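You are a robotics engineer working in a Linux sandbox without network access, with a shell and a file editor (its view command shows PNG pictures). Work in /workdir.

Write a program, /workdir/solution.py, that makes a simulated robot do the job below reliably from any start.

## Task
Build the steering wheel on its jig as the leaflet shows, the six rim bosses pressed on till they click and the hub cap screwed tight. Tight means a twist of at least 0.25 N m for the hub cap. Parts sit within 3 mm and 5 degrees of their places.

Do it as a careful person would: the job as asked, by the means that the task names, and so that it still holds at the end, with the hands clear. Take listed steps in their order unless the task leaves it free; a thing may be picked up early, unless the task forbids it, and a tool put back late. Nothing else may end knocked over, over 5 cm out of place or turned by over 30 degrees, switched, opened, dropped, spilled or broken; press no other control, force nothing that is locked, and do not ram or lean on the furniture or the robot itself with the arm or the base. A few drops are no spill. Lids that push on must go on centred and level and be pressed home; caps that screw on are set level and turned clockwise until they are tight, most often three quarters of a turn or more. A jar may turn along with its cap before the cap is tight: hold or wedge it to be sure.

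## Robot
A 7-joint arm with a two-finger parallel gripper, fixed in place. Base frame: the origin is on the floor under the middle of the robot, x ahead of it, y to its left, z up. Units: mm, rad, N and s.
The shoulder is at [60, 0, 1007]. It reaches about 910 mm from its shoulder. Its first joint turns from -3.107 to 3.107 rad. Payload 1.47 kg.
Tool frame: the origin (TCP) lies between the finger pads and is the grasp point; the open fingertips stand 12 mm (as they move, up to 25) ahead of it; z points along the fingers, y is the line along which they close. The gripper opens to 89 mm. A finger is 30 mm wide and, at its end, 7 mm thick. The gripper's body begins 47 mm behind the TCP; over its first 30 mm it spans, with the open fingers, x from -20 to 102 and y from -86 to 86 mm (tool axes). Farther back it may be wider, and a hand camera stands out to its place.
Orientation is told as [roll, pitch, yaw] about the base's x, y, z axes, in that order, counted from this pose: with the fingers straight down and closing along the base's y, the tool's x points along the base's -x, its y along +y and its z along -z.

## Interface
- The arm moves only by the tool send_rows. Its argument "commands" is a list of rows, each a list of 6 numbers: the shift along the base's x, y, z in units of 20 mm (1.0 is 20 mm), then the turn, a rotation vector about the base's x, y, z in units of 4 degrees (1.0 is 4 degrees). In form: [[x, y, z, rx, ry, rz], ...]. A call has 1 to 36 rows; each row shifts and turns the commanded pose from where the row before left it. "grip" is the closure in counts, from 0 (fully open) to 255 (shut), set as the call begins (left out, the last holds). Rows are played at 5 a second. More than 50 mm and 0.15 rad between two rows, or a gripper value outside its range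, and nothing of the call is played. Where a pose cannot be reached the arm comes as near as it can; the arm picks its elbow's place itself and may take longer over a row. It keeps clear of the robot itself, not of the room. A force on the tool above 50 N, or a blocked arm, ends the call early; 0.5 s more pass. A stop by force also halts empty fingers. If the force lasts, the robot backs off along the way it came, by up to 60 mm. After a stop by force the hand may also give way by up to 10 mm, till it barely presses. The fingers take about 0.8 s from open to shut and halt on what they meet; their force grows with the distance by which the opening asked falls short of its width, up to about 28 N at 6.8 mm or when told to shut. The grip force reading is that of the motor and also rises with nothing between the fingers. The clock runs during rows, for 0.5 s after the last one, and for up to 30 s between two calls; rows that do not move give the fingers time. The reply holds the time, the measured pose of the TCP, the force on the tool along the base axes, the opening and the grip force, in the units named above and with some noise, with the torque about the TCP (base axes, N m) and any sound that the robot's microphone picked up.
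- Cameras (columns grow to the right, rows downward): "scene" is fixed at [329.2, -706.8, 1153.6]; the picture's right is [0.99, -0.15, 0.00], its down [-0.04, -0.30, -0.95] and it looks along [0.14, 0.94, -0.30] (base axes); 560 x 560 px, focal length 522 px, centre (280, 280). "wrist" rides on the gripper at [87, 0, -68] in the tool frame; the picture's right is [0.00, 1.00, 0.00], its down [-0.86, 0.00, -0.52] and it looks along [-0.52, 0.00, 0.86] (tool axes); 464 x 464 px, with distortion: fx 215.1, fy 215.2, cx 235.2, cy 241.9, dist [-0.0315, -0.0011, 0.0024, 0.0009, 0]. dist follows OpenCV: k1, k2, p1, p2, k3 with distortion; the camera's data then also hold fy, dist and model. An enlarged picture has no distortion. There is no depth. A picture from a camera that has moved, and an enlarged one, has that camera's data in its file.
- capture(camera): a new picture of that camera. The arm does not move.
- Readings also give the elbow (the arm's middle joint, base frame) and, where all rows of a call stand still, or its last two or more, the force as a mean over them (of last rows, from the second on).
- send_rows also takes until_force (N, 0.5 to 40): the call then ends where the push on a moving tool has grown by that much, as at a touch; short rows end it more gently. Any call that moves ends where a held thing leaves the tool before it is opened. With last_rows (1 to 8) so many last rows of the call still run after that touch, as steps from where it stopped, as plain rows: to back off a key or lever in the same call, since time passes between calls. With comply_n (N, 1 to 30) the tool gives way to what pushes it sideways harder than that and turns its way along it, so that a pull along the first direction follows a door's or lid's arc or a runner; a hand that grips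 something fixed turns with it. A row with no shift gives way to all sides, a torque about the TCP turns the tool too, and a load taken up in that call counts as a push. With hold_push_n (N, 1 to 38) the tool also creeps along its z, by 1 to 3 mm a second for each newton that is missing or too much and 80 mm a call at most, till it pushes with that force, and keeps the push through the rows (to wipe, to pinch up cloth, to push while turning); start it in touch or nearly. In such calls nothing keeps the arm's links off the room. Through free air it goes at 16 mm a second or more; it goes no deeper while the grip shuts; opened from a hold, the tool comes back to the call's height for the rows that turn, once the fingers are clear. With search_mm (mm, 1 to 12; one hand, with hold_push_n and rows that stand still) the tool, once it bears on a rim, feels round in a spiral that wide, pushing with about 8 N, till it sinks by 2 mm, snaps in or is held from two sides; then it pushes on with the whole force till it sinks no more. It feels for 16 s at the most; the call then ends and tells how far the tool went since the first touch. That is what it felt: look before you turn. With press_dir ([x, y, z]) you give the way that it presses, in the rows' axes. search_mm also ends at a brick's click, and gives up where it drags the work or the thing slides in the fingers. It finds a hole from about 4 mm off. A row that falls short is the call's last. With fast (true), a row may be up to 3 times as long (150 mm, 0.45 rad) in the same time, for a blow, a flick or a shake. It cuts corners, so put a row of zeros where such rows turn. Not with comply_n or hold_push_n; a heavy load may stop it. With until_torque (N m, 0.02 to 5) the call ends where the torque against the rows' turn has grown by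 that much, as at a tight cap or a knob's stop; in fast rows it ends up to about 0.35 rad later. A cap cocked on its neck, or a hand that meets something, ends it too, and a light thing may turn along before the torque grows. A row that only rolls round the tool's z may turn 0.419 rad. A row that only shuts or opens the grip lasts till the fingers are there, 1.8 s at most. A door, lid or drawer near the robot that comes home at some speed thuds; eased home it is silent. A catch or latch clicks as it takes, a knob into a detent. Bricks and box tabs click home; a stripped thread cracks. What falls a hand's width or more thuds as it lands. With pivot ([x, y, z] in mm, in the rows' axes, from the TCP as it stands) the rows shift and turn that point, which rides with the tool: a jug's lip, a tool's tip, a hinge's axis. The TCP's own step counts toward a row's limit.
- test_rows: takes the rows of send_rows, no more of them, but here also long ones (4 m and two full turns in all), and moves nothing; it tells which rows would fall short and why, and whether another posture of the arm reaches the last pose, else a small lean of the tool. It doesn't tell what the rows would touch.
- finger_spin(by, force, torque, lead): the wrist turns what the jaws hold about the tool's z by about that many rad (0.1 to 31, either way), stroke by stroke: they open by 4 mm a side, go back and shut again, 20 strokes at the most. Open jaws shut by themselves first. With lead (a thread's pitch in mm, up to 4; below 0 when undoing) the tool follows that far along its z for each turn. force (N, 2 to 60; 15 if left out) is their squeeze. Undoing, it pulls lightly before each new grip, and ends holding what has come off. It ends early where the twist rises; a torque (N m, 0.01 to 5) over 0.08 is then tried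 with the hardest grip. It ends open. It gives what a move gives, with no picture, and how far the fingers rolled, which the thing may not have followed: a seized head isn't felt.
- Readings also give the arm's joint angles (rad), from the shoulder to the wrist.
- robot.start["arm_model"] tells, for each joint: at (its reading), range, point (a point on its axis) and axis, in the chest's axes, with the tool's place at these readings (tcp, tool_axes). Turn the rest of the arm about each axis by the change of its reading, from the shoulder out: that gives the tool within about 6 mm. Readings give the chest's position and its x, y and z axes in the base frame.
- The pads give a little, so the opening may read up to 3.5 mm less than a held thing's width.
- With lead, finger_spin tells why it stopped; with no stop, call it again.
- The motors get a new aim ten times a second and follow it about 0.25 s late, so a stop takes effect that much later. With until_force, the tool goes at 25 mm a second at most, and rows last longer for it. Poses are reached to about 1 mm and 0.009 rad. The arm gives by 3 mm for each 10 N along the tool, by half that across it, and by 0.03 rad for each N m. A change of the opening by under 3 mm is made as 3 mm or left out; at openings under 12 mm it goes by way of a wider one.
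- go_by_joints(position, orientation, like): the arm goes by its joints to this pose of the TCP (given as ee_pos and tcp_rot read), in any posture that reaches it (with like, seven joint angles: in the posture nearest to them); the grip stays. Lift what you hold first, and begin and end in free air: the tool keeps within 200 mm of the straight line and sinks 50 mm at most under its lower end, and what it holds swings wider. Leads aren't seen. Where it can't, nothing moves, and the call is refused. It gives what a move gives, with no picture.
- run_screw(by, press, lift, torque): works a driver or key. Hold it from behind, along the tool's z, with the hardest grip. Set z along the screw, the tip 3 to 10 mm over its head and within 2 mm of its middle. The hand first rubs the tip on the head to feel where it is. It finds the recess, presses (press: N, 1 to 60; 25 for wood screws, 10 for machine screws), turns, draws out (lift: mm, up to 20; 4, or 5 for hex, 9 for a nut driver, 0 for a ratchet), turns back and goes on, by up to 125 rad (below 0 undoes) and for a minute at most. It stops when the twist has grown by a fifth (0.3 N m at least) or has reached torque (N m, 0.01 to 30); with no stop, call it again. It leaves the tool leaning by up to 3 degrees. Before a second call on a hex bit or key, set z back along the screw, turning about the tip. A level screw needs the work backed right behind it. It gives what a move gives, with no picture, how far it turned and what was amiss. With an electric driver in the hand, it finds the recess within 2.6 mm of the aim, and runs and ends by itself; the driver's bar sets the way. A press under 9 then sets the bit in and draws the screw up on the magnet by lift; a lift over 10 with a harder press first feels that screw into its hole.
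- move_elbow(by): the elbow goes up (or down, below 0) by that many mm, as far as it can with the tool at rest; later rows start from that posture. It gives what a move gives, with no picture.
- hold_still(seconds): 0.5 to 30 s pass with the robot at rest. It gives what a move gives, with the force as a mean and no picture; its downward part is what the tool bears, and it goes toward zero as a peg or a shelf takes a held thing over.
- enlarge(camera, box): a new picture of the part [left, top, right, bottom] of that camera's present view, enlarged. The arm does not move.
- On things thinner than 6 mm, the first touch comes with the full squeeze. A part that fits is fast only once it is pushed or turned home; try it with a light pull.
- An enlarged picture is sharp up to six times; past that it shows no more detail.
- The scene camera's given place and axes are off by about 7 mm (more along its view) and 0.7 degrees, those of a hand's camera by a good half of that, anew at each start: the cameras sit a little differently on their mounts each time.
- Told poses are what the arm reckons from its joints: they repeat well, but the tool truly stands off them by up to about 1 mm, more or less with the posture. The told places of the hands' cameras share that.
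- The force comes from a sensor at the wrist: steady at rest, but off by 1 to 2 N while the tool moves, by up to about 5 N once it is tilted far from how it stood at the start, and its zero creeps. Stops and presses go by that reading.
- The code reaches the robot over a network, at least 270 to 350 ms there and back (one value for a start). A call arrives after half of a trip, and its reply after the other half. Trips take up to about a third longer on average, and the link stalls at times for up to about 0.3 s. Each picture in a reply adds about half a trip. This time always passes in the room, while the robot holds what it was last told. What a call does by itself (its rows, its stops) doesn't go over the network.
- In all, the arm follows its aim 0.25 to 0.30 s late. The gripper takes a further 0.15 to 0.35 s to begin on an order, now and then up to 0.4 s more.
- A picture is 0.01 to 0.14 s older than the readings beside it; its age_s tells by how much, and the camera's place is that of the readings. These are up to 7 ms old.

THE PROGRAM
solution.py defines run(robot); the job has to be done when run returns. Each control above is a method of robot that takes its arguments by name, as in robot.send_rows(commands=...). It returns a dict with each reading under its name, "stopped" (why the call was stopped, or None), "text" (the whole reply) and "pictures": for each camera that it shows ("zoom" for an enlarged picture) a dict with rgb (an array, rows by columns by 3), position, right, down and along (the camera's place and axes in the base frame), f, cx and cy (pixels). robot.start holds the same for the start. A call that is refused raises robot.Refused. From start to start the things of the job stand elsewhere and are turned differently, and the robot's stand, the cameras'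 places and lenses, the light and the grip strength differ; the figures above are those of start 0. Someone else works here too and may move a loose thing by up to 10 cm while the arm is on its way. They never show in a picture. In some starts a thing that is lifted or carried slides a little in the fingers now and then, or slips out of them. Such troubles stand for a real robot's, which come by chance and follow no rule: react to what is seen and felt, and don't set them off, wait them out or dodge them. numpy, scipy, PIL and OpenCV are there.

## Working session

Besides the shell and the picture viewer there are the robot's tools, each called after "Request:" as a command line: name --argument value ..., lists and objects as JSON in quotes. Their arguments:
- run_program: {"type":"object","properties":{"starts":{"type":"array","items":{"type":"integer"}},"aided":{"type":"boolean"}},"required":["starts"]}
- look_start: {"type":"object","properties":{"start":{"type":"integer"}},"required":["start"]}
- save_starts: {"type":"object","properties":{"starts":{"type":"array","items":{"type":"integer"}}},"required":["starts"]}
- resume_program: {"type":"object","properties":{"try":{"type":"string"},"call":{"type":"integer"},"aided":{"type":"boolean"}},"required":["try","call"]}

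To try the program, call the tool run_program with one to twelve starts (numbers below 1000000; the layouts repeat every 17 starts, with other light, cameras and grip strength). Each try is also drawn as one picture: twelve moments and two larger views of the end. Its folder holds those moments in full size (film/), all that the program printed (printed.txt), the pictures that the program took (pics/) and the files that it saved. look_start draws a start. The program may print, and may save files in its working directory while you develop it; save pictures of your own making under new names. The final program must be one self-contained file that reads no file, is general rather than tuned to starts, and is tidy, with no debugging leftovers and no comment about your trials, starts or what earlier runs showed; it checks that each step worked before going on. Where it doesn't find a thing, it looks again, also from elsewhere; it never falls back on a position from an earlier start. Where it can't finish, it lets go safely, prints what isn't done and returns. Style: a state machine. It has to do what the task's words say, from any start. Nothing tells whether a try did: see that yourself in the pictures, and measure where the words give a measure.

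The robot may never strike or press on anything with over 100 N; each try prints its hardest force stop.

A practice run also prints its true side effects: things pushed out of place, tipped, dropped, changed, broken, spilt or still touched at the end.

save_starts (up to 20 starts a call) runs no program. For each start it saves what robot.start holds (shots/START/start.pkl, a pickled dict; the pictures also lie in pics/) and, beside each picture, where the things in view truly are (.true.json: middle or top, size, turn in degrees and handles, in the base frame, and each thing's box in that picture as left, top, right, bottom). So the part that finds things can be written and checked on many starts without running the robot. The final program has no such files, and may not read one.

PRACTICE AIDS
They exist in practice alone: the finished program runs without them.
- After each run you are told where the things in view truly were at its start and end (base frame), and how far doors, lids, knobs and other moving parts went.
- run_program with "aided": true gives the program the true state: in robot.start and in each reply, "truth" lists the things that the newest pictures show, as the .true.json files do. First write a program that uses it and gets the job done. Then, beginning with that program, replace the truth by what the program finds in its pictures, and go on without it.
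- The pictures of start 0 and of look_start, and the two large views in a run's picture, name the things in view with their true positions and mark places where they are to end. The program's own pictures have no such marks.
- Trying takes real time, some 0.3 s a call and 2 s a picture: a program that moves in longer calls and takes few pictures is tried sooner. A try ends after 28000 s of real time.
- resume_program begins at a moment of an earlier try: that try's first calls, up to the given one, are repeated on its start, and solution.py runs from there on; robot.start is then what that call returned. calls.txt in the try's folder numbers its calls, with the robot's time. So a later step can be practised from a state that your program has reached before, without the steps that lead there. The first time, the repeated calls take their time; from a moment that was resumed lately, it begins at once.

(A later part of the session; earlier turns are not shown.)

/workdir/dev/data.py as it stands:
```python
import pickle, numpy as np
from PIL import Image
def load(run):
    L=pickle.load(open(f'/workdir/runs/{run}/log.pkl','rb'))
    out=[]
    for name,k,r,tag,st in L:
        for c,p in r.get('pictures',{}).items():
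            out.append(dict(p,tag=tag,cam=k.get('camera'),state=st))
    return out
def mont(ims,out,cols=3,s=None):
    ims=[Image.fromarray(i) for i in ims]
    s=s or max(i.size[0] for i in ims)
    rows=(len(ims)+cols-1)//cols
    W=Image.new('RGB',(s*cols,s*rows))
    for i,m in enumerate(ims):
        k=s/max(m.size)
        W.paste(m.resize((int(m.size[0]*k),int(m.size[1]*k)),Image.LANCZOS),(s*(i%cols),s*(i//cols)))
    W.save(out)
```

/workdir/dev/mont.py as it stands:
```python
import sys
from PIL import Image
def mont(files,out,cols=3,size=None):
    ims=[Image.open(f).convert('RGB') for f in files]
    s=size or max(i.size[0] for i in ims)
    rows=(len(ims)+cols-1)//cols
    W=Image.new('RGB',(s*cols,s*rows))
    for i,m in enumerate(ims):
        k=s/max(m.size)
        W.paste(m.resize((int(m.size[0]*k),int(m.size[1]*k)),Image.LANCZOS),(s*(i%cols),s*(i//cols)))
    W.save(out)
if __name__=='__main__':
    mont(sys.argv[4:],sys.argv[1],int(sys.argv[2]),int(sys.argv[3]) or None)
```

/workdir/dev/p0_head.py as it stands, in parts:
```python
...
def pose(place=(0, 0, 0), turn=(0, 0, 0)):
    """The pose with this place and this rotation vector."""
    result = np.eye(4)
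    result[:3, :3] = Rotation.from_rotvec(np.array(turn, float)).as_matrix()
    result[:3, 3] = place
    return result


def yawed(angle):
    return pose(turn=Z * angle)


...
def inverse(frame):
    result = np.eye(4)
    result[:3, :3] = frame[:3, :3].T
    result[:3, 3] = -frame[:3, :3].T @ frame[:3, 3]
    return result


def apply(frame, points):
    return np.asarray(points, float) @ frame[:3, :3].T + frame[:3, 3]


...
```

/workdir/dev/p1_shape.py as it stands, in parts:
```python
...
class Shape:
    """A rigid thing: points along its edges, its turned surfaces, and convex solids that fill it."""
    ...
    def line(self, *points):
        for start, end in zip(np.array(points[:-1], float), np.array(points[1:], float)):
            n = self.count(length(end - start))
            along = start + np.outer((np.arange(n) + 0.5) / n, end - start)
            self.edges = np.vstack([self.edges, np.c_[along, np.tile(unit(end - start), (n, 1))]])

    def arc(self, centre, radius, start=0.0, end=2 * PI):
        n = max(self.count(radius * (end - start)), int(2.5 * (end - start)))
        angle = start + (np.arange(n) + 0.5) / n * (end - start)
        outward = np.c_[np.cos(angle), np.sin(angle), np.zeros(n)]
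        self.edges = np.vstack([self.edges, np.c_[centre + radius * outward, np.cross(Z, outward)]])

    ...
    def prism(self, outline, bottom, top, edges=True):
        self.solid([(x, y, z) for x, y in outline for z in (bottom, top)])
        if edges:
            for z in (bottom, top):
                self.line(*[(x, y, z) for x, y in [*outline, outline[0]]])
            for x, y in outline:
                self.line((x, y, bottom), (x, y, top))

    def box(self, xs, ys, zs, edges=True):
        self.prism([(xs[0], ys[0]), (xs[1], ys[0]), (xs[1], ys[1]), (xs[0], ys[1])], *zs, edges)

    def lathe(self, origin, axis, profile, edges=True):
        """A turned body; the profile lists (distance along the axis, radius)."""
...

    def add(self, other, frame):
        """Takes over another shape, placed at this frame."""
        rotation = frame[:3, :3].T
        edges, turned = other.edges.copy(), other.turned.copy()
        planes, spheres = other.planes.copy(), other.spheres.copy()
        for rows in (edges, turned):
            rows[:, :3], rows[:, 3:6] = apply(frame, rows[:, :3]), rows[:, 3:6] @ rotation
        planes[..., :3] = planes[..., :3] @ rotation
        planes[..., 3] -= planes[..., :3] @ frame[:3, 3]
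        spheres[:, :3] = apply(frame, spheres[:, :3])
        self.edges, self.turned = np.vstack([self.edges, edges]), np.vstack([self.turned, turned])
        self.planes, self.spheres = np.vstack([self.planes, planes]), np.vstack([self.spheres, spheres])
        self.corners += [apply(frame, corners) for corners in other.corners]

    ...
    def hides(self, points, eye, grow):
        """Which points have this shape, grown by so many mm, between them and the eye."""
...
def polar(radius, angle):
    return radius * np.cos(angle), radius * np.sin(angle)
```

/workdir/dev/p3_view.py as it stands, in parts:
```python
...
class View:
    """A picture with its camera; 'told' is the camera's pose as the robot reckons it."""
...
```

View /tmp/a.png

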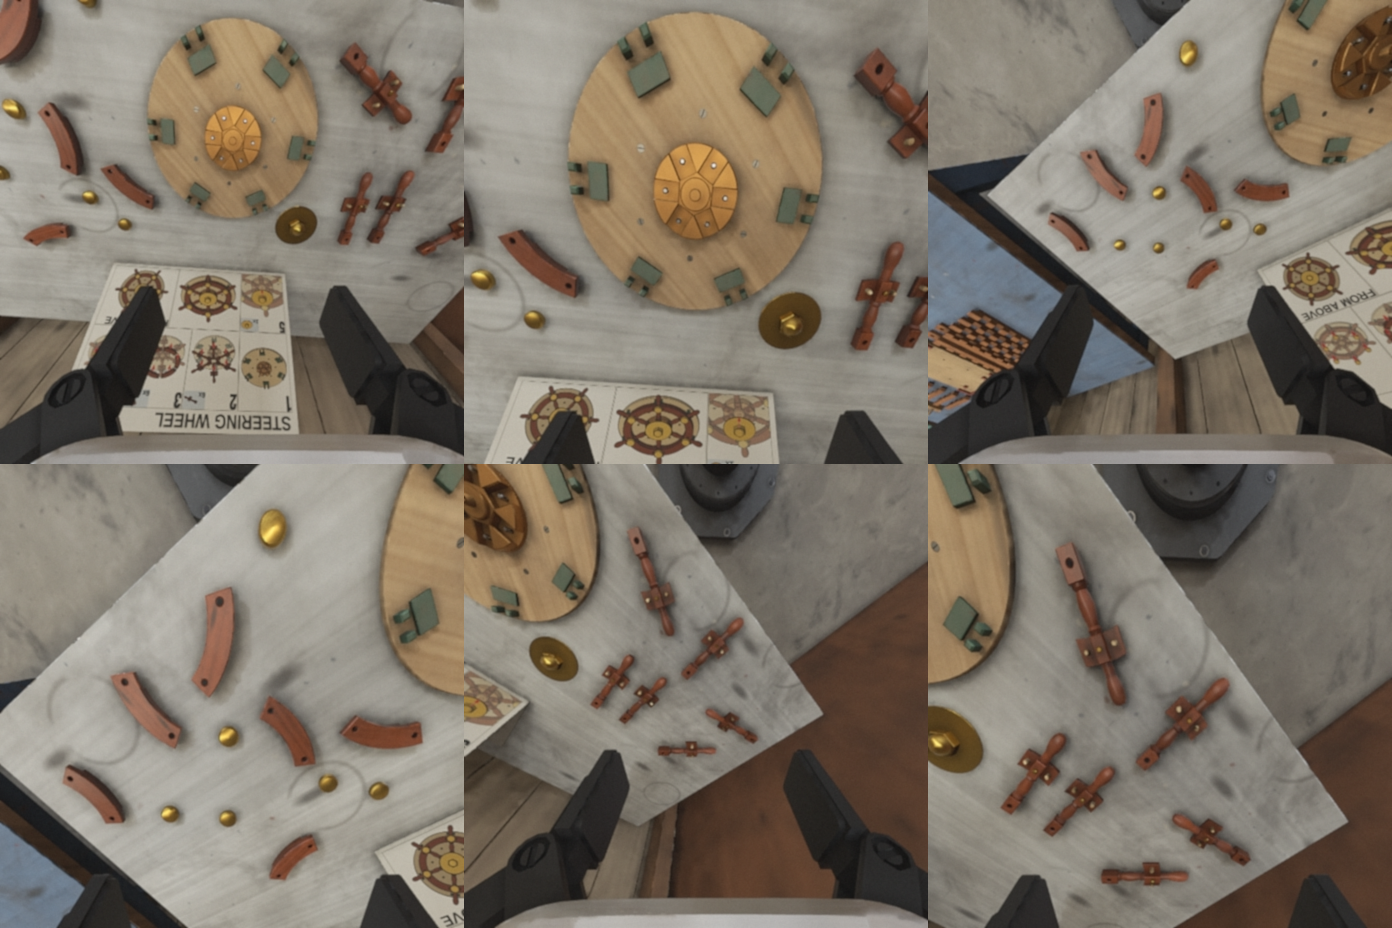

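```bash
cd /workdir; ls shots/1 shots/1/pics; python dev/mont.py /tmp/a.png 4 400 $(for i in 0 1 2 3 4 5 6 7 8 9 10 11 12 13 14 15; do ls shots/$i/pics/*scene.png; done); python dev/mont.py /tmp/b.png 4 400 $(for i in 0 1 2 3 4 5 6 7 8 9 10 11 12 13 14 15; do ls shots/$i/pics/*wrist.png; done); python - <<'E'
import pickle
for i in range(17):
    s=pickle.load(open(f'/workdir/shots/{i}/start.pkl','rb'))
    if i==0: print(s.keys(), s['pictures']['wrist'].keys(), s['arm_model'])
    print(i,s['ee_pos'],s['tcp_rot'],s['joint angles'],s['chest position'], s['pictures']['scene']['position'])
E
```

```text
shots/1:
pics
start.pkl

shots/1/pics:
000_scene.json
000_scene.png
000_scene.true.json
000_wrist.json
000_wrist.png
000_wrist.true.json
dict_keys(['stopped', 'text', 'clock', 'ee_pos', 'tcp_rot', 'wrist_force', 'moment', 'opening', 'finger_force', 'joint angles', 'elbow', 'chest position', 'chest axes', 'pictures', 'arm_model']) dict_keys(['position', 'right', 'down', 'along', 'f', 'cx', 'cy', 'fy', 'dist', 'model', 'age_s', 'rgb']) {'at': [-1.57341, -0.90181, 0.83165, 2.00469, 0.63687, 1.79245, 2.32548], 'range': [[-3.05433, 3.05433], [-2.02458, 2.05949], [-3.05433, 3.05433], [-0.05236, 3.15905], [-3.05433, 3.05433], [-1.65806, 3.10669], [-3.05433, 3.05433]], 'point': [[60.0, 0.0, 0.0], [60.0, 0.0, 0.0], [60.6, 229.8, 181.7], [99.3, 207.8, 209.5], [352.6, 5.9, 345.2], [352.6, 5.9, 345.2], [404.6, -49.3, 248.1]], 'axis': [[0.0, 0.0, 1.0], [1.0, -0.0025, 0.0], [0.002, 0.7844, 0.6202], [0.6748, 0.4566, -0.5797], [0.6687, -0.7106, 0.2187], [0.7281, 0.6854, 0.0007], [-0.0003, 0.0013, -1.0]], 'slides': [False, False, False, False, False, False, False], 'tcp': [404.6, -49.1, 98.3], 'tool_axes': [[-1.0, -0.0006, 0.0003], [-0.0005, 1.0, 0.0013], [-0.0003, 0.0013, -1.0]]}
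0 [404.6, -49.1, 1105.4] [0.002, 0.0, 0.0] [-1.573, -0.902, 0.831, 2.005, 0.637, 1.792, 2.325] [0.0, 0.1, 1007.0] [ 329.2 -706.8 1153.6]
1 [476.2, -54.2, 1040.4] [0.0, 0.0, 0.0] [1.389, -0.737, -1.121, 1.997, -0.649, 1.531, -2.716] [-0.1, -0.0, 1007.2] [-249.8 -799.8 1141.2]
2 [453.5, 19.6, 1016.8] [0.002, -0.002, 0.0] [1.454, -0.777, -1.052, 2.142, -0.658, 1.477, -2.513] [0.1, -0.0, 1006.9] [  -67.1 -1298.6  1306.8]
3 [468.9, 126.3, 1003.4] [0.0, 0.0, -0.002] [1.696, -0.539, -1.171, 2.082, -0.51, 1.321, -2.419] [-0.0, -0.0, 1007.0] [  634.6 -1070.3  1203.3]
4 [250.7, 279.0, 999.0] [0.002, 0.0, 0.0] [0.979, -0.473, -0.007, 2.398, -0.003, 1.213, -2.168] [0.1, -0.2, 1007.0] [  35.  -782.7 1262.3]
5 [202.0, 438.8, 1012.4] [0.0, 0.0, 0.0] [1.211, -0.054, 0.045, 1.97, 0.002, 1.223, -1.885] [-0.0, -0.2, 1007.0] [ 841.6 -988.8 1252.3]
6 [313.4, -282.6, 1037.5] [0.002, 0.002, 0.002] [-0.85, -0.335, 0.009, 2.176, 0.003, 1.302, 2.297] [-0.0, 0.1, 1007.0] [  -61.7 -1240.2  1462.6]
7 [283.0, -442.4, 1055.0] [0.0, 0.0, 0.002] [-1.087, 0.054, -0.017, 1.724, 0.002, 1.363, 2.035] [-0.0, 0.1, 1007.1] [  175.7 -1088.   1308.9]
8 [272.3, 437.5, 1104.6] [0.0, 0.0, 0.0] [1.105, 0.037, 0.014, 1.604, 0.0, 1.501, -2.023] [0.1, 0.0, 1006.9] [ 606.7 -634.3 1104. ]
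9 [430.6, -100.5, 1059.3] [0.0, -0.002, 0.0] [-1.649, -0.775, 0.967, 2.059, 0.613, 1.585, 2.304] [-0.0, 0.1, 1007.1] [ 902.5 -596.9 1172.2]
10 [425.3, 178.6, 1102.5] [0.0, -0.002, 0.002] [1.36, -0.344, -0.74, 1.895, -0.23, 1.504, -2.477] [-0.1, -0.0, 1007.0] [ 161.4 -864.9 1142.7]
11 [418.3, 198.3, 1033.1] [0.0, 0.0, 0.002] [1.129, -0.279, -0.552, 2.094, -0.152, 1.29, -2.506] [-0.1, 0.1, 1007.0] [ 623.9 -680.6 1186.6]
12 [396.3, 358.1, 1078.1] [0.0, 0.0, 0.0] [0.794, 0.044, 0.024, 1.672, -0.002, 1.426, -2.323] [0.1, -0.0, 1007.1] [  85.  -758.1 1323. ]
13 [305.8, -279.8, 1021.7] [0.0, 0.0, 0.0] [-0.857, -0.358, 0.005, 2.241, 0.002, 1.258, 2.29] [0.0, 0.1, 1006.9] [  101.8 -1035.7  1205.3]
14 [435.8, -156.2, 1024.7] [0.0, 0.0, 0.0] [-0.726, -0.253, 0.297, 2.126, 0.077, 1.258, 2.679] [-0.2, 0.2, 1006.9] [ 117.8 -825.1 1296.2]
15 [395.7, 182.1, 1009.3] [0.0, 0.0, -0.002] [1.182, -0.394, -0.592, 2.238, -0.229, 1.244, -2.44] [-0.0, -0.0, 1006.9] [ 627.1 -630.5 1243.1]
16 [381.8, 89.9, 1075.5] [-0.002, -0.002, 0.0] [1.183, -0.663, -0.639, 2.173, -0.379, 1.532, -2.471] [-0.1, -0.0, 1007.0] [  -49.6 -1225.3  1413.4]
```

View /tmp/a.png

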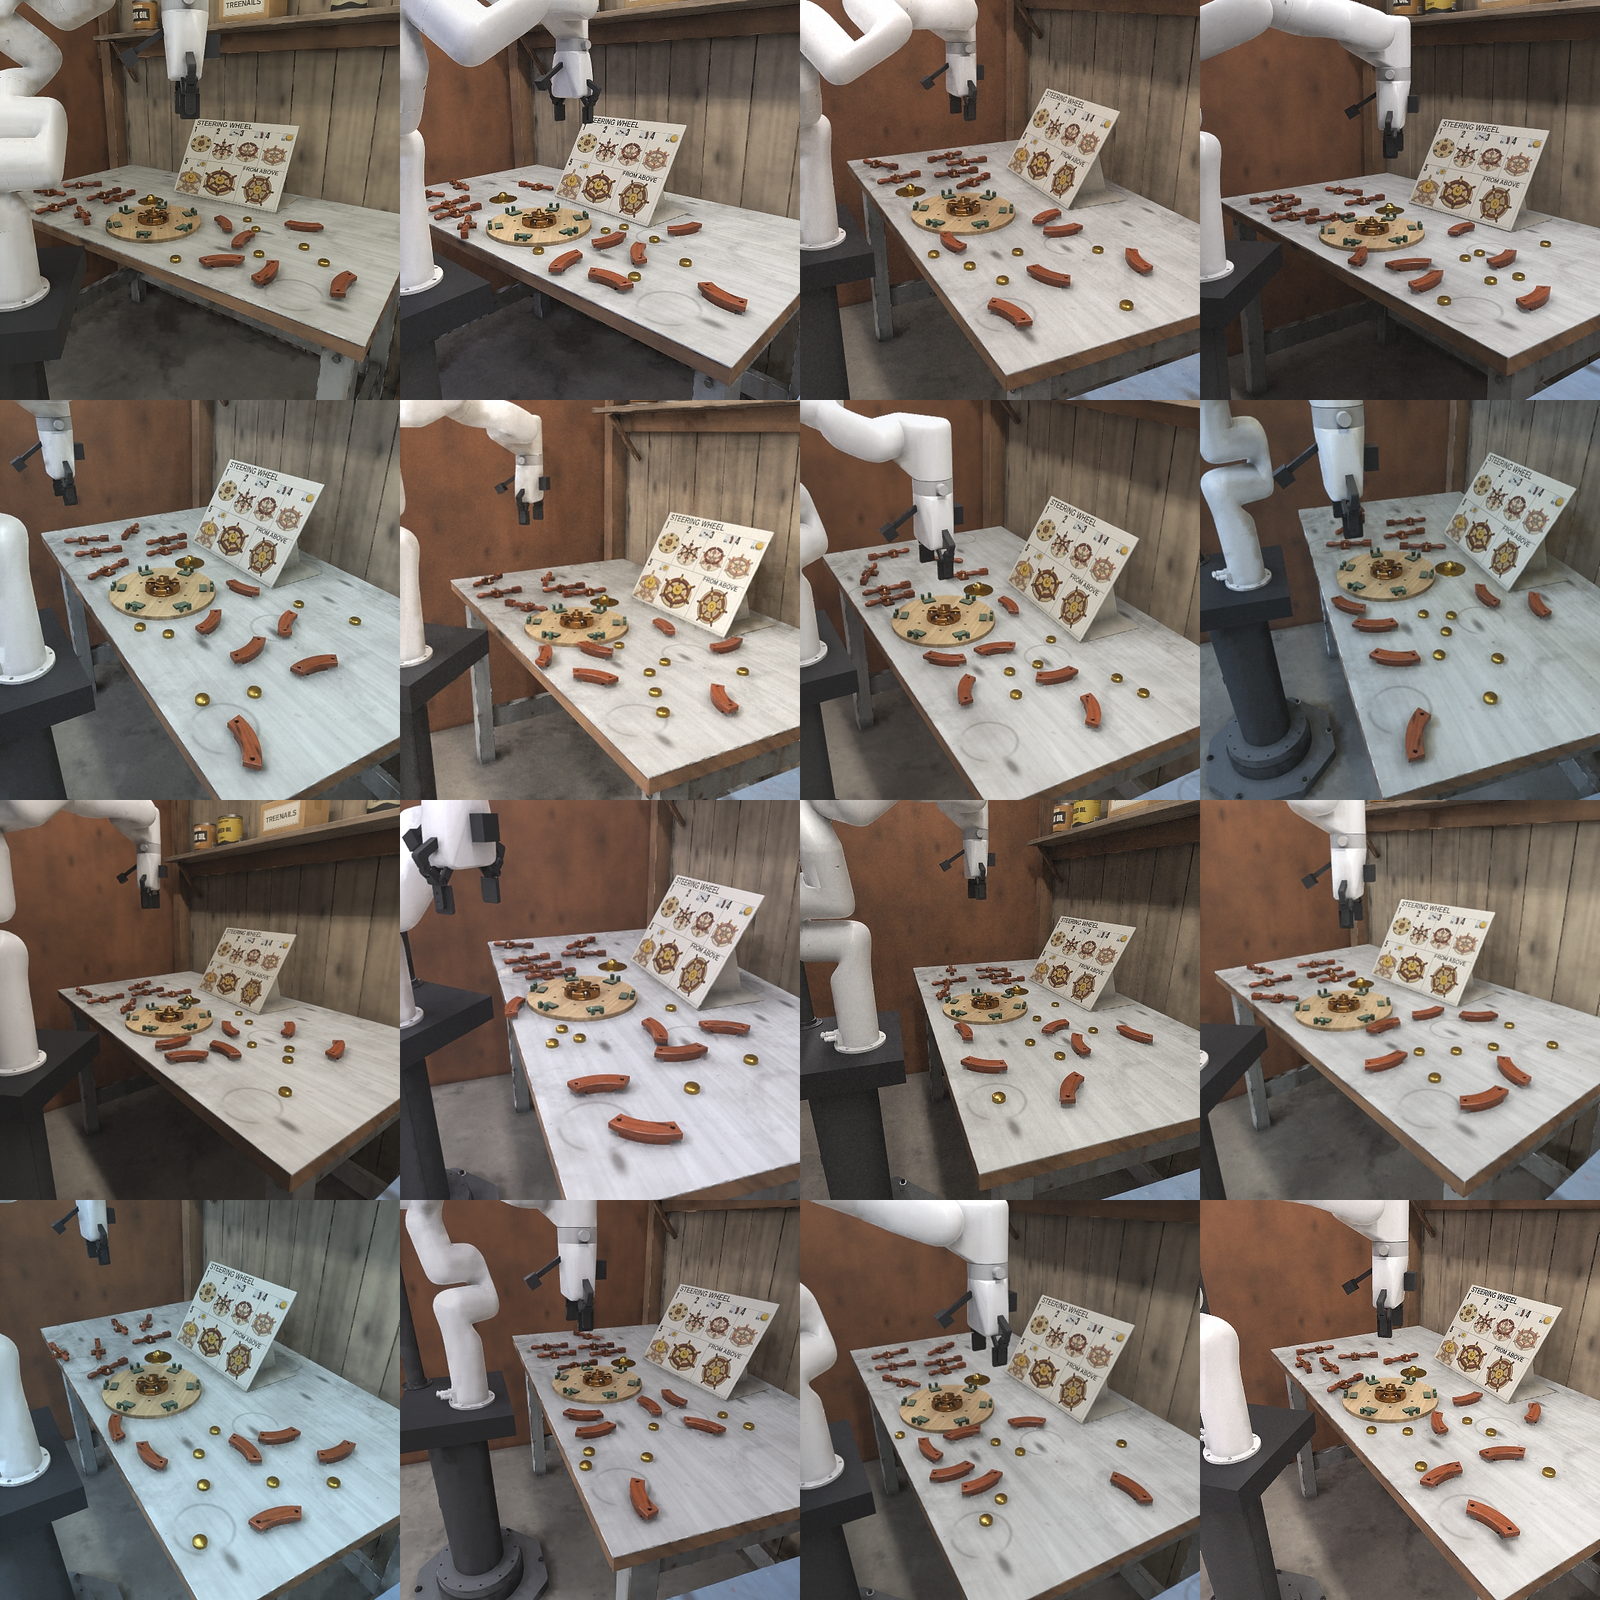

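View /tmp/b.png

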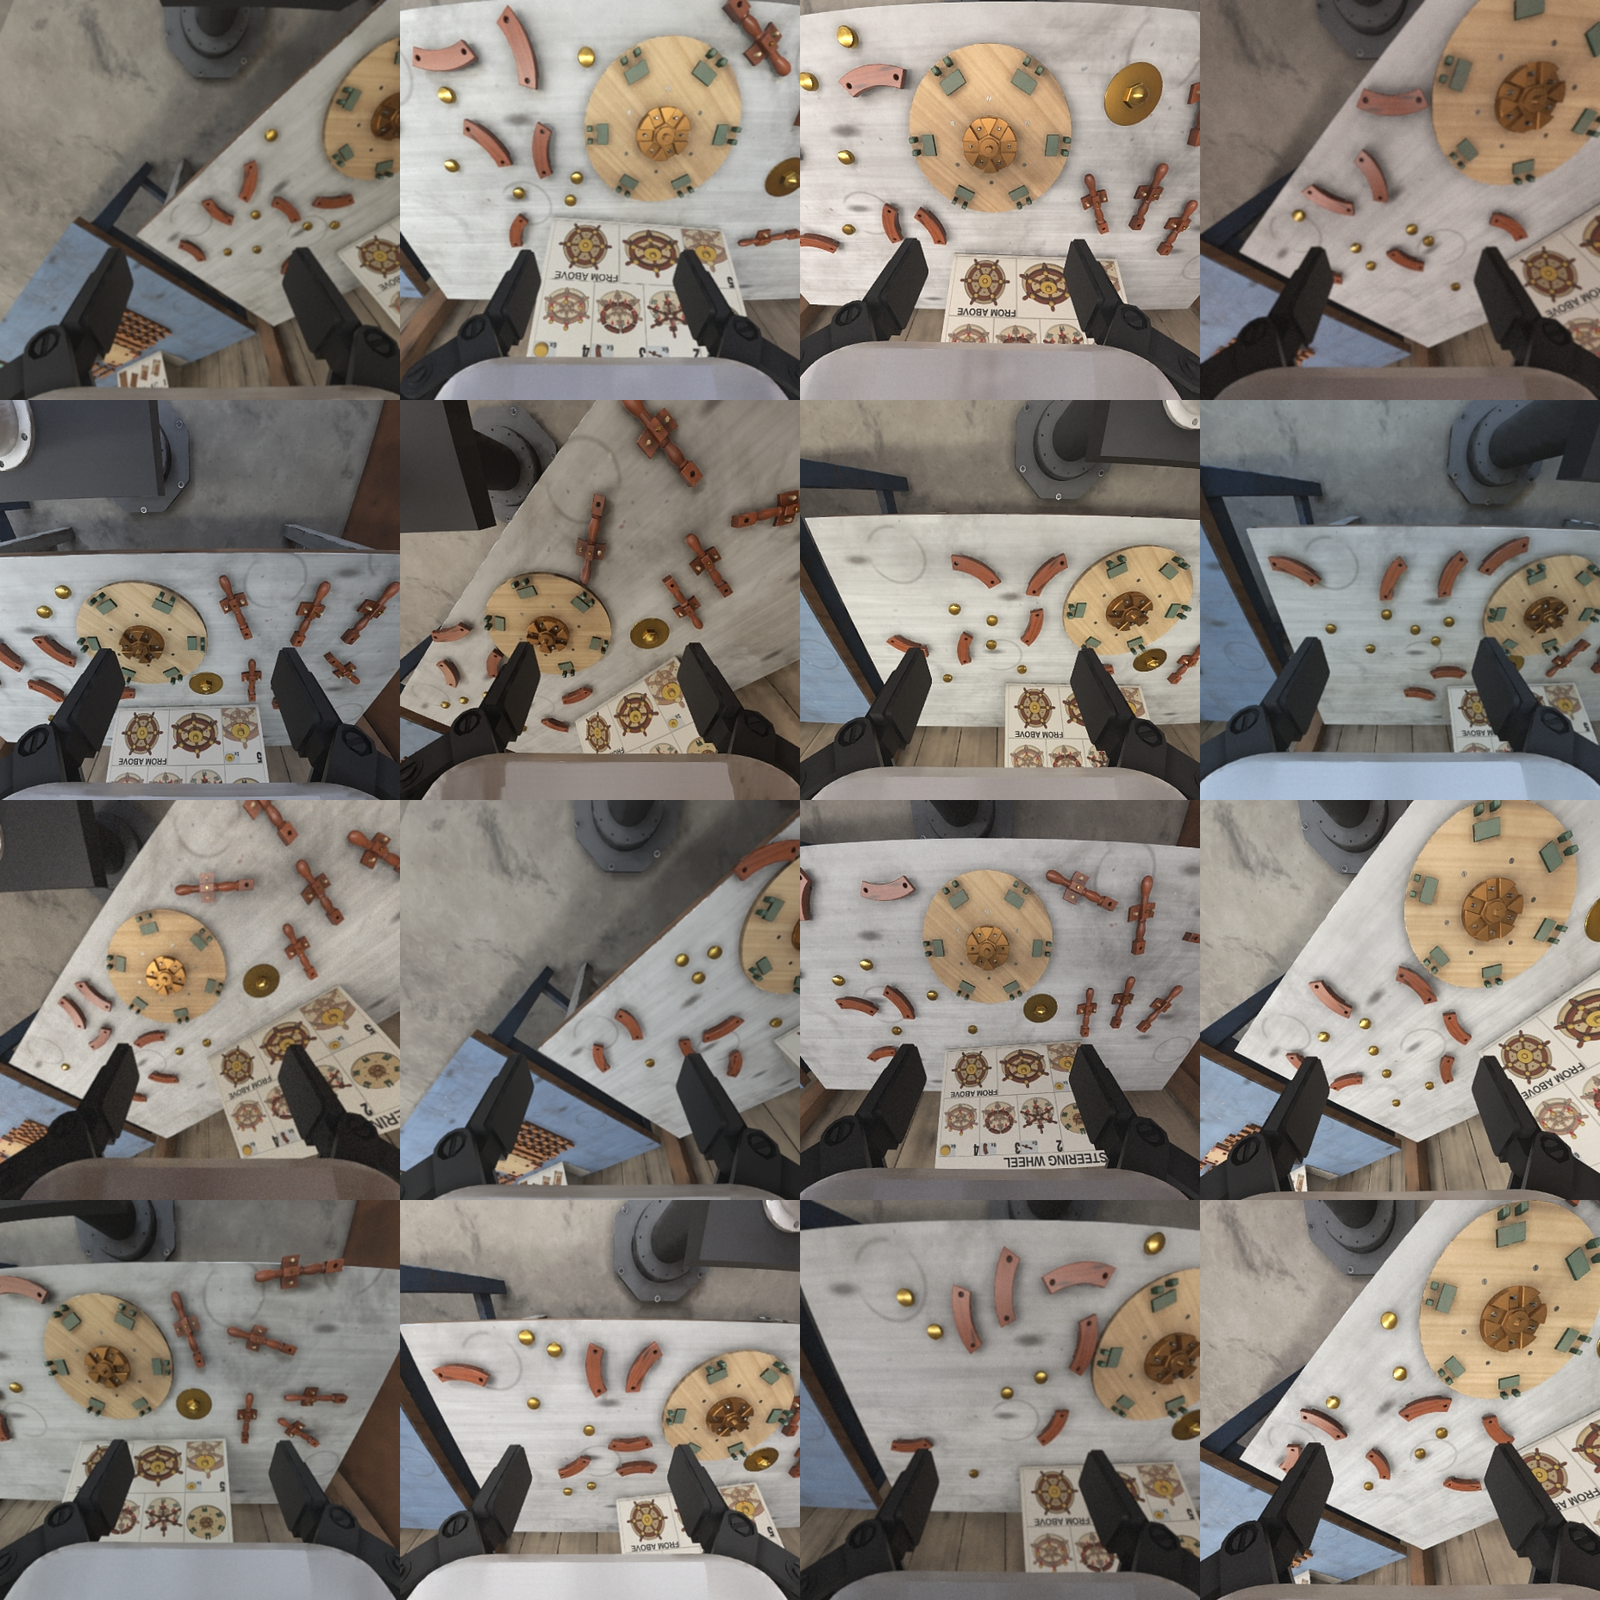

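```bash
cd /workdir/dev; cat > p2_models.py <<'E'


def spoke_shape():
    """x runs from the wheel's centre along the spoke; z is 0 under it."""
    shape = Shape()
    shape.box((19.9, 47.4), (-9, 9), (0.3, 19.7))
    shape.arc((33, 0, 20), 4.1)
    shape.box((94, 121.7), (-7, 7), (7.8, 19.5))
    for side in (1, -1):
        ends = []
        for radius in (94.2, 121.9):
            angles = sorted(side * np.arcsin(y / radius) for y in (7, 24.9))
            shape.arc(Z * 0.3, radius, *angles)
            shape.arc(Z * 7.8, radius, *angles)
            ends.append((np.sqrt(radius ** 2 - 24.9 ** 2), side * 24.9))
        shape.line((*ends[0], 0.3), (*ends[1], 0.3), (*ends[1], 7.8), (*ends[0], 7.8), (*ends[0], 0.3))
        shape.prism([(94.2, 0), (121.9, 0), ends[1], ends[0]], 0, 7.8, edges=False)
        shape.peg((106.9, side * 16.45), 2.95, 7.8, 18.1)
    shape.peg((108, 0), 3, 20, 26)
    axis = Z * 10.1
    shape.lathe(axis, X, [(48, 7), (51, 8), (54, 5.9)], edges=False)
    shape.lathe(axis, X, [(54, 5.9), (58, 7.4), (62, 8), (66, 8.2), (72, 7.85), (78, 7), (85, 5.6)])
    shape.lathe(axis, X, [(85, 5.6), (88, 7), (94, 6)], edges=False)
    shape.lathe(axis, X, [(122, 5.8), (136, 5.7), (143, 7.4), (150, 8.7), (158, 9.1), (164, 8.3), (169, 5.8), (172, 2.5)])
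    return shape


def segment_shape():
    """The origin is the wheel's centre, and x runs through the segment's middle."""
    shape = Shape()

    def half_angles(gap, inset=0):
        return {radius: SIXTH / 2 - np.arcsin((gap + inset) / radius) for radius in (94 + inset, 122 - inset)}

    upper, lower = half_angles(7.6), half_angles(25.9)
    for halves, z in ((half_angles(7.6, 1), 20), (upper, 19), (upper, 9), (lower, 1.2)):
        for radius, half in halves.items():
            shape.arc(Z * z, radius, -half, half)
        for side in (1, -1):
            shape.line(*[(*polar(radius, side * half), z) for radius, half in halves.items()])
    cuts = np.linspace(-1, 1, 7)
    for halves, bottom, top in ((upper, 8.5, 19.5), (lower, 0.5, 8.5)):
        for pair in zip(cuts[:-1], cuts[1:]):
            corners = [polar(radius, cut * half) for radius, half in halves.items() for cut in pair]
            shape.prism(corners, bottom, top, edges=False)
        for corner in [polar(radius, side * half) for radius, half in halves.items() for side in (1, -1)]:
            shape.line((*corner, bottom + 0.5), (*corner, top - 0.5))
    for side in (1, -1):
        shape.arc((*polar(108, side * 0.3713), 20), 4.55)
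        shape.arc((*polar(108, side * 0.3713), 19), 3.6)
    return shape


def boss_shape():
    shape = Shape(step=1.5)
    shape.lathe(Z * 0, Z, [(0, 13.5), (7.8, 13.5), (10.3, 11.5), (12, 4)])
    for z, radius in ((0, 13.5), (7.8, 13.5), (10.3, 11.5)):
        shape.arc(Z * z, radius)
    return shape


def cap_shape():
    shape = Shape()
    shape.lathe(Z * 0, Z, [(0, 46.3), (2.15, 46.3)], edges=False)
    shape.arc(Z * 0, 46.3)
    shape.arc(Z * 2.15, 45.8)
    shape.prism([polar(18, k * SIXTH) for k in range(6)], 3.7, 15.1)
    shape.line(*[(*polar(16.8, k * SIXTH), 16.15) for k in range(7)])
    shape.arc(Z * 16.15, 13.9)
    shape.lathe(Z * 0, Z, [(17, 13.9), (20, 12.6), (23, 9.5), (25.7, 4)])
    return shape


def jig_shape():
    """The plate with the hub; the origin is on the bench, and x runs along a spoke's seat."""
    shape, sector = Shape(step=3.0), Shape(step=2.5)
    shape.lathe(Z * 0, Z, [(0, 141), (PLATE_TOP, 141)], edges=False)
    shape.arc(Z * PLATE_TOP, 141)
    shape.lathe(Z * 0, Z, [(PLATE_TOP, 47.1), (17.6, 47.1)], edges=False)
    shape.arc(Z * PLATE_TOP, 47.1)
    shape.prism([polar(20.1, (k + 0.5) * SIXTH) for k in range(6)], 17.6, 30.9, edges=False)
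    shape.lathe(Z * 0, Z, [(30.9, 15), (37.5, 15)])
    shape.arc(Z * 37.5, 15)
    shape.lathe(Z * 0, Z, [(37.5, 5.8), (49.9, 5.8), (50.9, 4.9)])
    shape.arc(Z * 50.9, 4.9)
    sector.box((98, 118.1), (-18.1, 18.1), (PLATE_TOP, 17.6))
    for side in (1, -1):
        sector.box((126.7, 135.6), (side * 6.8, side * 15), (PLATE_TOP, 27.9))
        sector.box((127.7, 134.6), (side * 7.8, side * 14), (PLATE_TOP, 30.4), edges=False)
    sector.line((43.55, -10.5, 30.9), (17.4, -10.5, 30.9), (17.4, 10.5, 30.9), (43.55, 10.5, 30.9))
    slot = np.arcsin(10.5 / 44.8)
    sector.arc(Z * 30.9, 44.8, slot, SIXTH - slot)
    wedge = [polar(21, SIXTH / 2)] + [polar(44.8, angle) for angle in (slot, SIXTH / 2, SIXTH - slot)]
    sector.prism(wedge, 17.6, 30.9, edges=False)
    sector.peg((33, 0), 2.9, 17.6, 28.9)
    sector.arc((*polar(72.05, SIXTH / 2), PLATE_TOP + 0.2), 3.7)
    for k in range(6):
        shape.add(sector, yawed(k * SIXTH))
    return shape


def fingertip(opening):
    """How far the fingertips stand ahead of the TCP."""
    return np.sqrt(55 ** 2 - (opening / 2 - 8.93) ** 2) - 30.04


@lru_cache(maxsize=None)
def hand_shape(opening):
    """The gripper in the tool frame, for an opening in whole mm."""
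    shape, tip, half = Shape(step=5.0), fingertip(opening), opening / 2
    for side in (1, -1):
        shape.box((-15, 15), (side * half, side * (half + 6.5)), (tip - 38, tip))
        shape.box((-9.5, 9.5), (side * (half + 6.5), side * (half + 13)), (tip - 38, tip - 7))
    shape.step = 15.0
    for side in (1, -1):
        shape.prism([(-15, side * half), (15, side * half), (19, side * (half + 34)), (-19, side * (half + 34))],
                    tip - 56, tip - 38)
        shape.box((-20, 20), (side * min(half, 12), side * (half + 42)), (-77, tip - 56))
    shape.box((-38, 38), (-62, 62), (-190, -62))
    shape.box((62, 102), (-28, 28), (-100, -47), edges=True)
    shape.box((-80, -38), (-30, 30), (-175, -115))
    return shape
E
python - <<'E'
import re
s=open('/workdir/dev/p1_shape.py').read()
if 'def peg' not in s:
    s=s.replace('''    def add(self, other, frame):''','''    def peg(self, place, radius, bottom, top):
        """An upright pin with a tapered tip."""
        origin = np.array([*place, 0.0])
        self.lathe(origin, Z, [(bottom, radius), (top - 1.8, radius), (top, 1.8)])
        self.arc(origin + Z * bottom, radius)
        self.arc(origin + Z * top, 1.8)

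    def add(self, other, frame):''')
    open('/workdir/dev/p1_shape.py','w').write(s)
E
cat > /tmp/h.py <<'E'
import sys; sys.path.insert(0,'/workdir/dev')
PLATE_TOP=12
for f in ('p0_head','p1_shape','p2_models','p3_view'): exec(open(f'/workdir/dev/{f}.py').read())
from data import *
C=pose((-3.08,1.15,7.9),(0.006,0.001,0.002))
def toolof(st): 
    T=np.eye(4); T[:3,:3]=Rotation.from_euler('xyz',st['tcp_rot']).as_matrix()@np.diag([-1,1,-1]); T[:3,3]=st['ee_pos']; return T
D=[p for p in load('007_start0') if p['tag']=='fingers']+[p for p in load('007_start0') if p['tag']=='survey'][:1]+[p for p in load('006_start0') if str(p['tag']).endswith('_u') and p['cam']=='wrist'][:4]
out=[]
for p in D:
    v=View(p); v.camera=v.told@C; T=toolof(p['state']); H=hand_shape(round(p['state']['opening']))
    H.planes=H.planes[:-2];H.spheres=H.spheres[:-2]
    g=np.stack(np.meshgrid(np.arange(0,464,2.),np.arange(0,464,2.)),-1).reshape(-1,2)
    P=apply(inverse(T)@v.camera,np.c_[(g-v.centre)/v.focal,np.ones(len(g))]*400)
    m=H.hides(P,(inverse(T)@v.camera)[:3,3],0).reshape(232,232).astype(np.uint8)
    hand_shape.cache_clear()
    im=np.clip((v.rgb/255.)**0.55*255,0,255).astype(np.uint8).copy()
    cs,_=cv2.findContours(cv2.resize(m,(464,464),interpolation=0),cv2.RETR_LIST,cv2.CHAIN_APPROX_NONE); cv2.drawContours(im,cs,-1,(0,255,0),1)
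    out.append(im); print(p['state']['opening'])
mont(out,'/tmp/a.png',3)
E
python /tmp/h.py
```

```text
88.8
68.0
44.0
18.8
88.8
26.7
26.7
29.3
29.3
```

View /tmp/a.png

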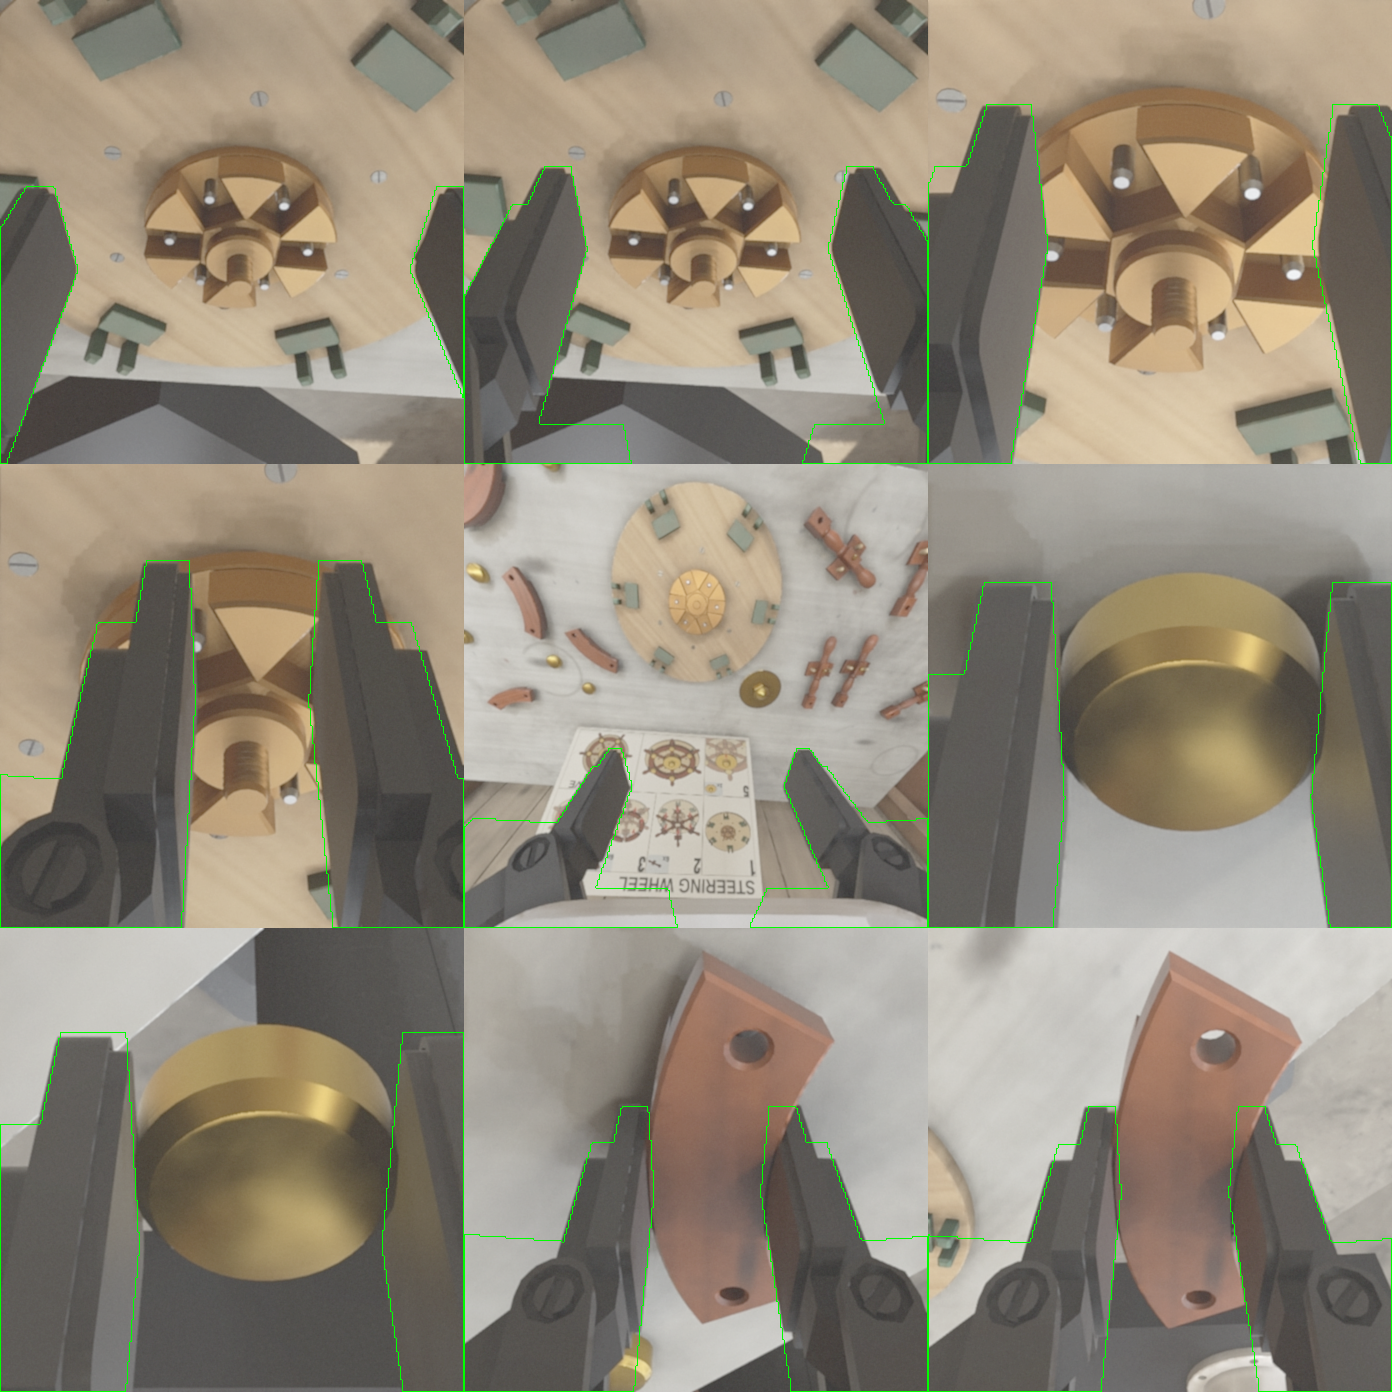

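```bash
cd /workdir/dev; cat > /tmp/c.py <<'E'
import sys; sys.path.insert(0,'/workdir/dev')
import pickle, numpy as np, cv2
from data import *
def chroma(rgb):
    c=np.log(cv2.GaussianBlur(rgb.astype(np.float32),(0,0),0.9)+6)
    uv=np.stack([c[...,0]-c[...,1],c[...,2]-c[...,1]],-1)
    g=c[...,1]
    sel=(g>np.percentile(g,60))&(g<np.log(250))
    s=uv[sel]; w=np.median(s,0)
    for _ in range(4):
        w=np.median(s[np.linalg.norm(s-w,axis=1)<0.08],0)
    return uv-w,w
out=[];pl=[]
for cam in ('wrist','scene'):
  out=[]
  for i in range(16):
    s=pickle.load(open(f'/workdir/shots/{i}/start.pkl','rb'))
    rgb=s['pictures'][cam]['rgb']; uv,w=chroma(rgb); print(cam,i,w.round(3))
    u,v=uv[...,0],uv[...,1]
    wood=np.clip((u+0.75*v)/0.08,0,1)*np.clip((u-0.08)/0.1,0,1)
    brass=np.clip((-v-2*abs(u-0.05)-0.2)/0.2,0,1)
    green=np.clip((-u-0.2*v-0.04)/0.06,0,1)*np.clip((0.06-v)/0.06,0,1)
    im=np.stack([wood,green,brass],-1)*200+rgb.mean(2,keepdims=True)*0.25
    out.append(np.clip(im,0,255).astype(np.uint8))
    H=np.histogram2d(v.ravel(),u.ravel(),bins=200,range=[[-1.6,0.4],[-0.6,1.4]])[0]
    if cam=='wrist':
        h=np.clip(np.log1p(H)*60,0,255).astype(np.uint8); h[160,:]=90; h[:,60]=90; h[110,::3]=90;h[60,::3]=90; h[::3,110]=90; pl.append(np.dstack([h]*3))
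  mont(out,f'/tmp/{cam}.png',4,400)
mont(pl[:12],'/tmp/b.png',4,300)
E
python /tmp/c.py
```

```text
wrist 0 [ 0.033 -0.078]
wrist 1 [-0.003 -0.018]
wrist 2 [ 0.035 -0.033]
wrist 3 [ 0.061 -0.03 ]
wrist 4 [-0.023  0.011]
wrist 5 [ 0.056 -0.081]
wrist 6 [ 0.02  -0.052]
wrist 7 [-0.045  0.004]
wrist 8 [ 0.032 -0.05 ]
wrist 9 [ 0.022 -0.048]
wrist 10 [ 0.015 -0.011]
wrist 11 [ 0.015 -0.026]
wrist 12 [-0.012 -0.021]
wrist 13 [ 0.014 -0.013]
wrist 14 [ 0.021 -0.023]
wrist 15 [ 0.01  -0.021]
scene 0 [ 0.011 -0.064]
scene 1 [ 0.017 -0.023]
scene 2 [ 0.035 -0.03 ]
scene 3 [ 0.016 -0.008]
scene 4 [-0.049 -0.003]
scene 5 [ 0.031 -0.043]
scene 6 [ 0.011 -0.024]
scene 7 [-0.055  0.01 ]
scene 8 [ 0.033 -0.045]
scene 9 [0.008 0.033]
scene 10 [ 0.021 -0.033]
scene 11 [ 0.005 -0.014]
scene 12 [-0.124  0.049]
scene 13 [0.009 0.019]
scene 14 [ 0.002 -0.006]
scene 15 [ 0.024 -0.021]
```

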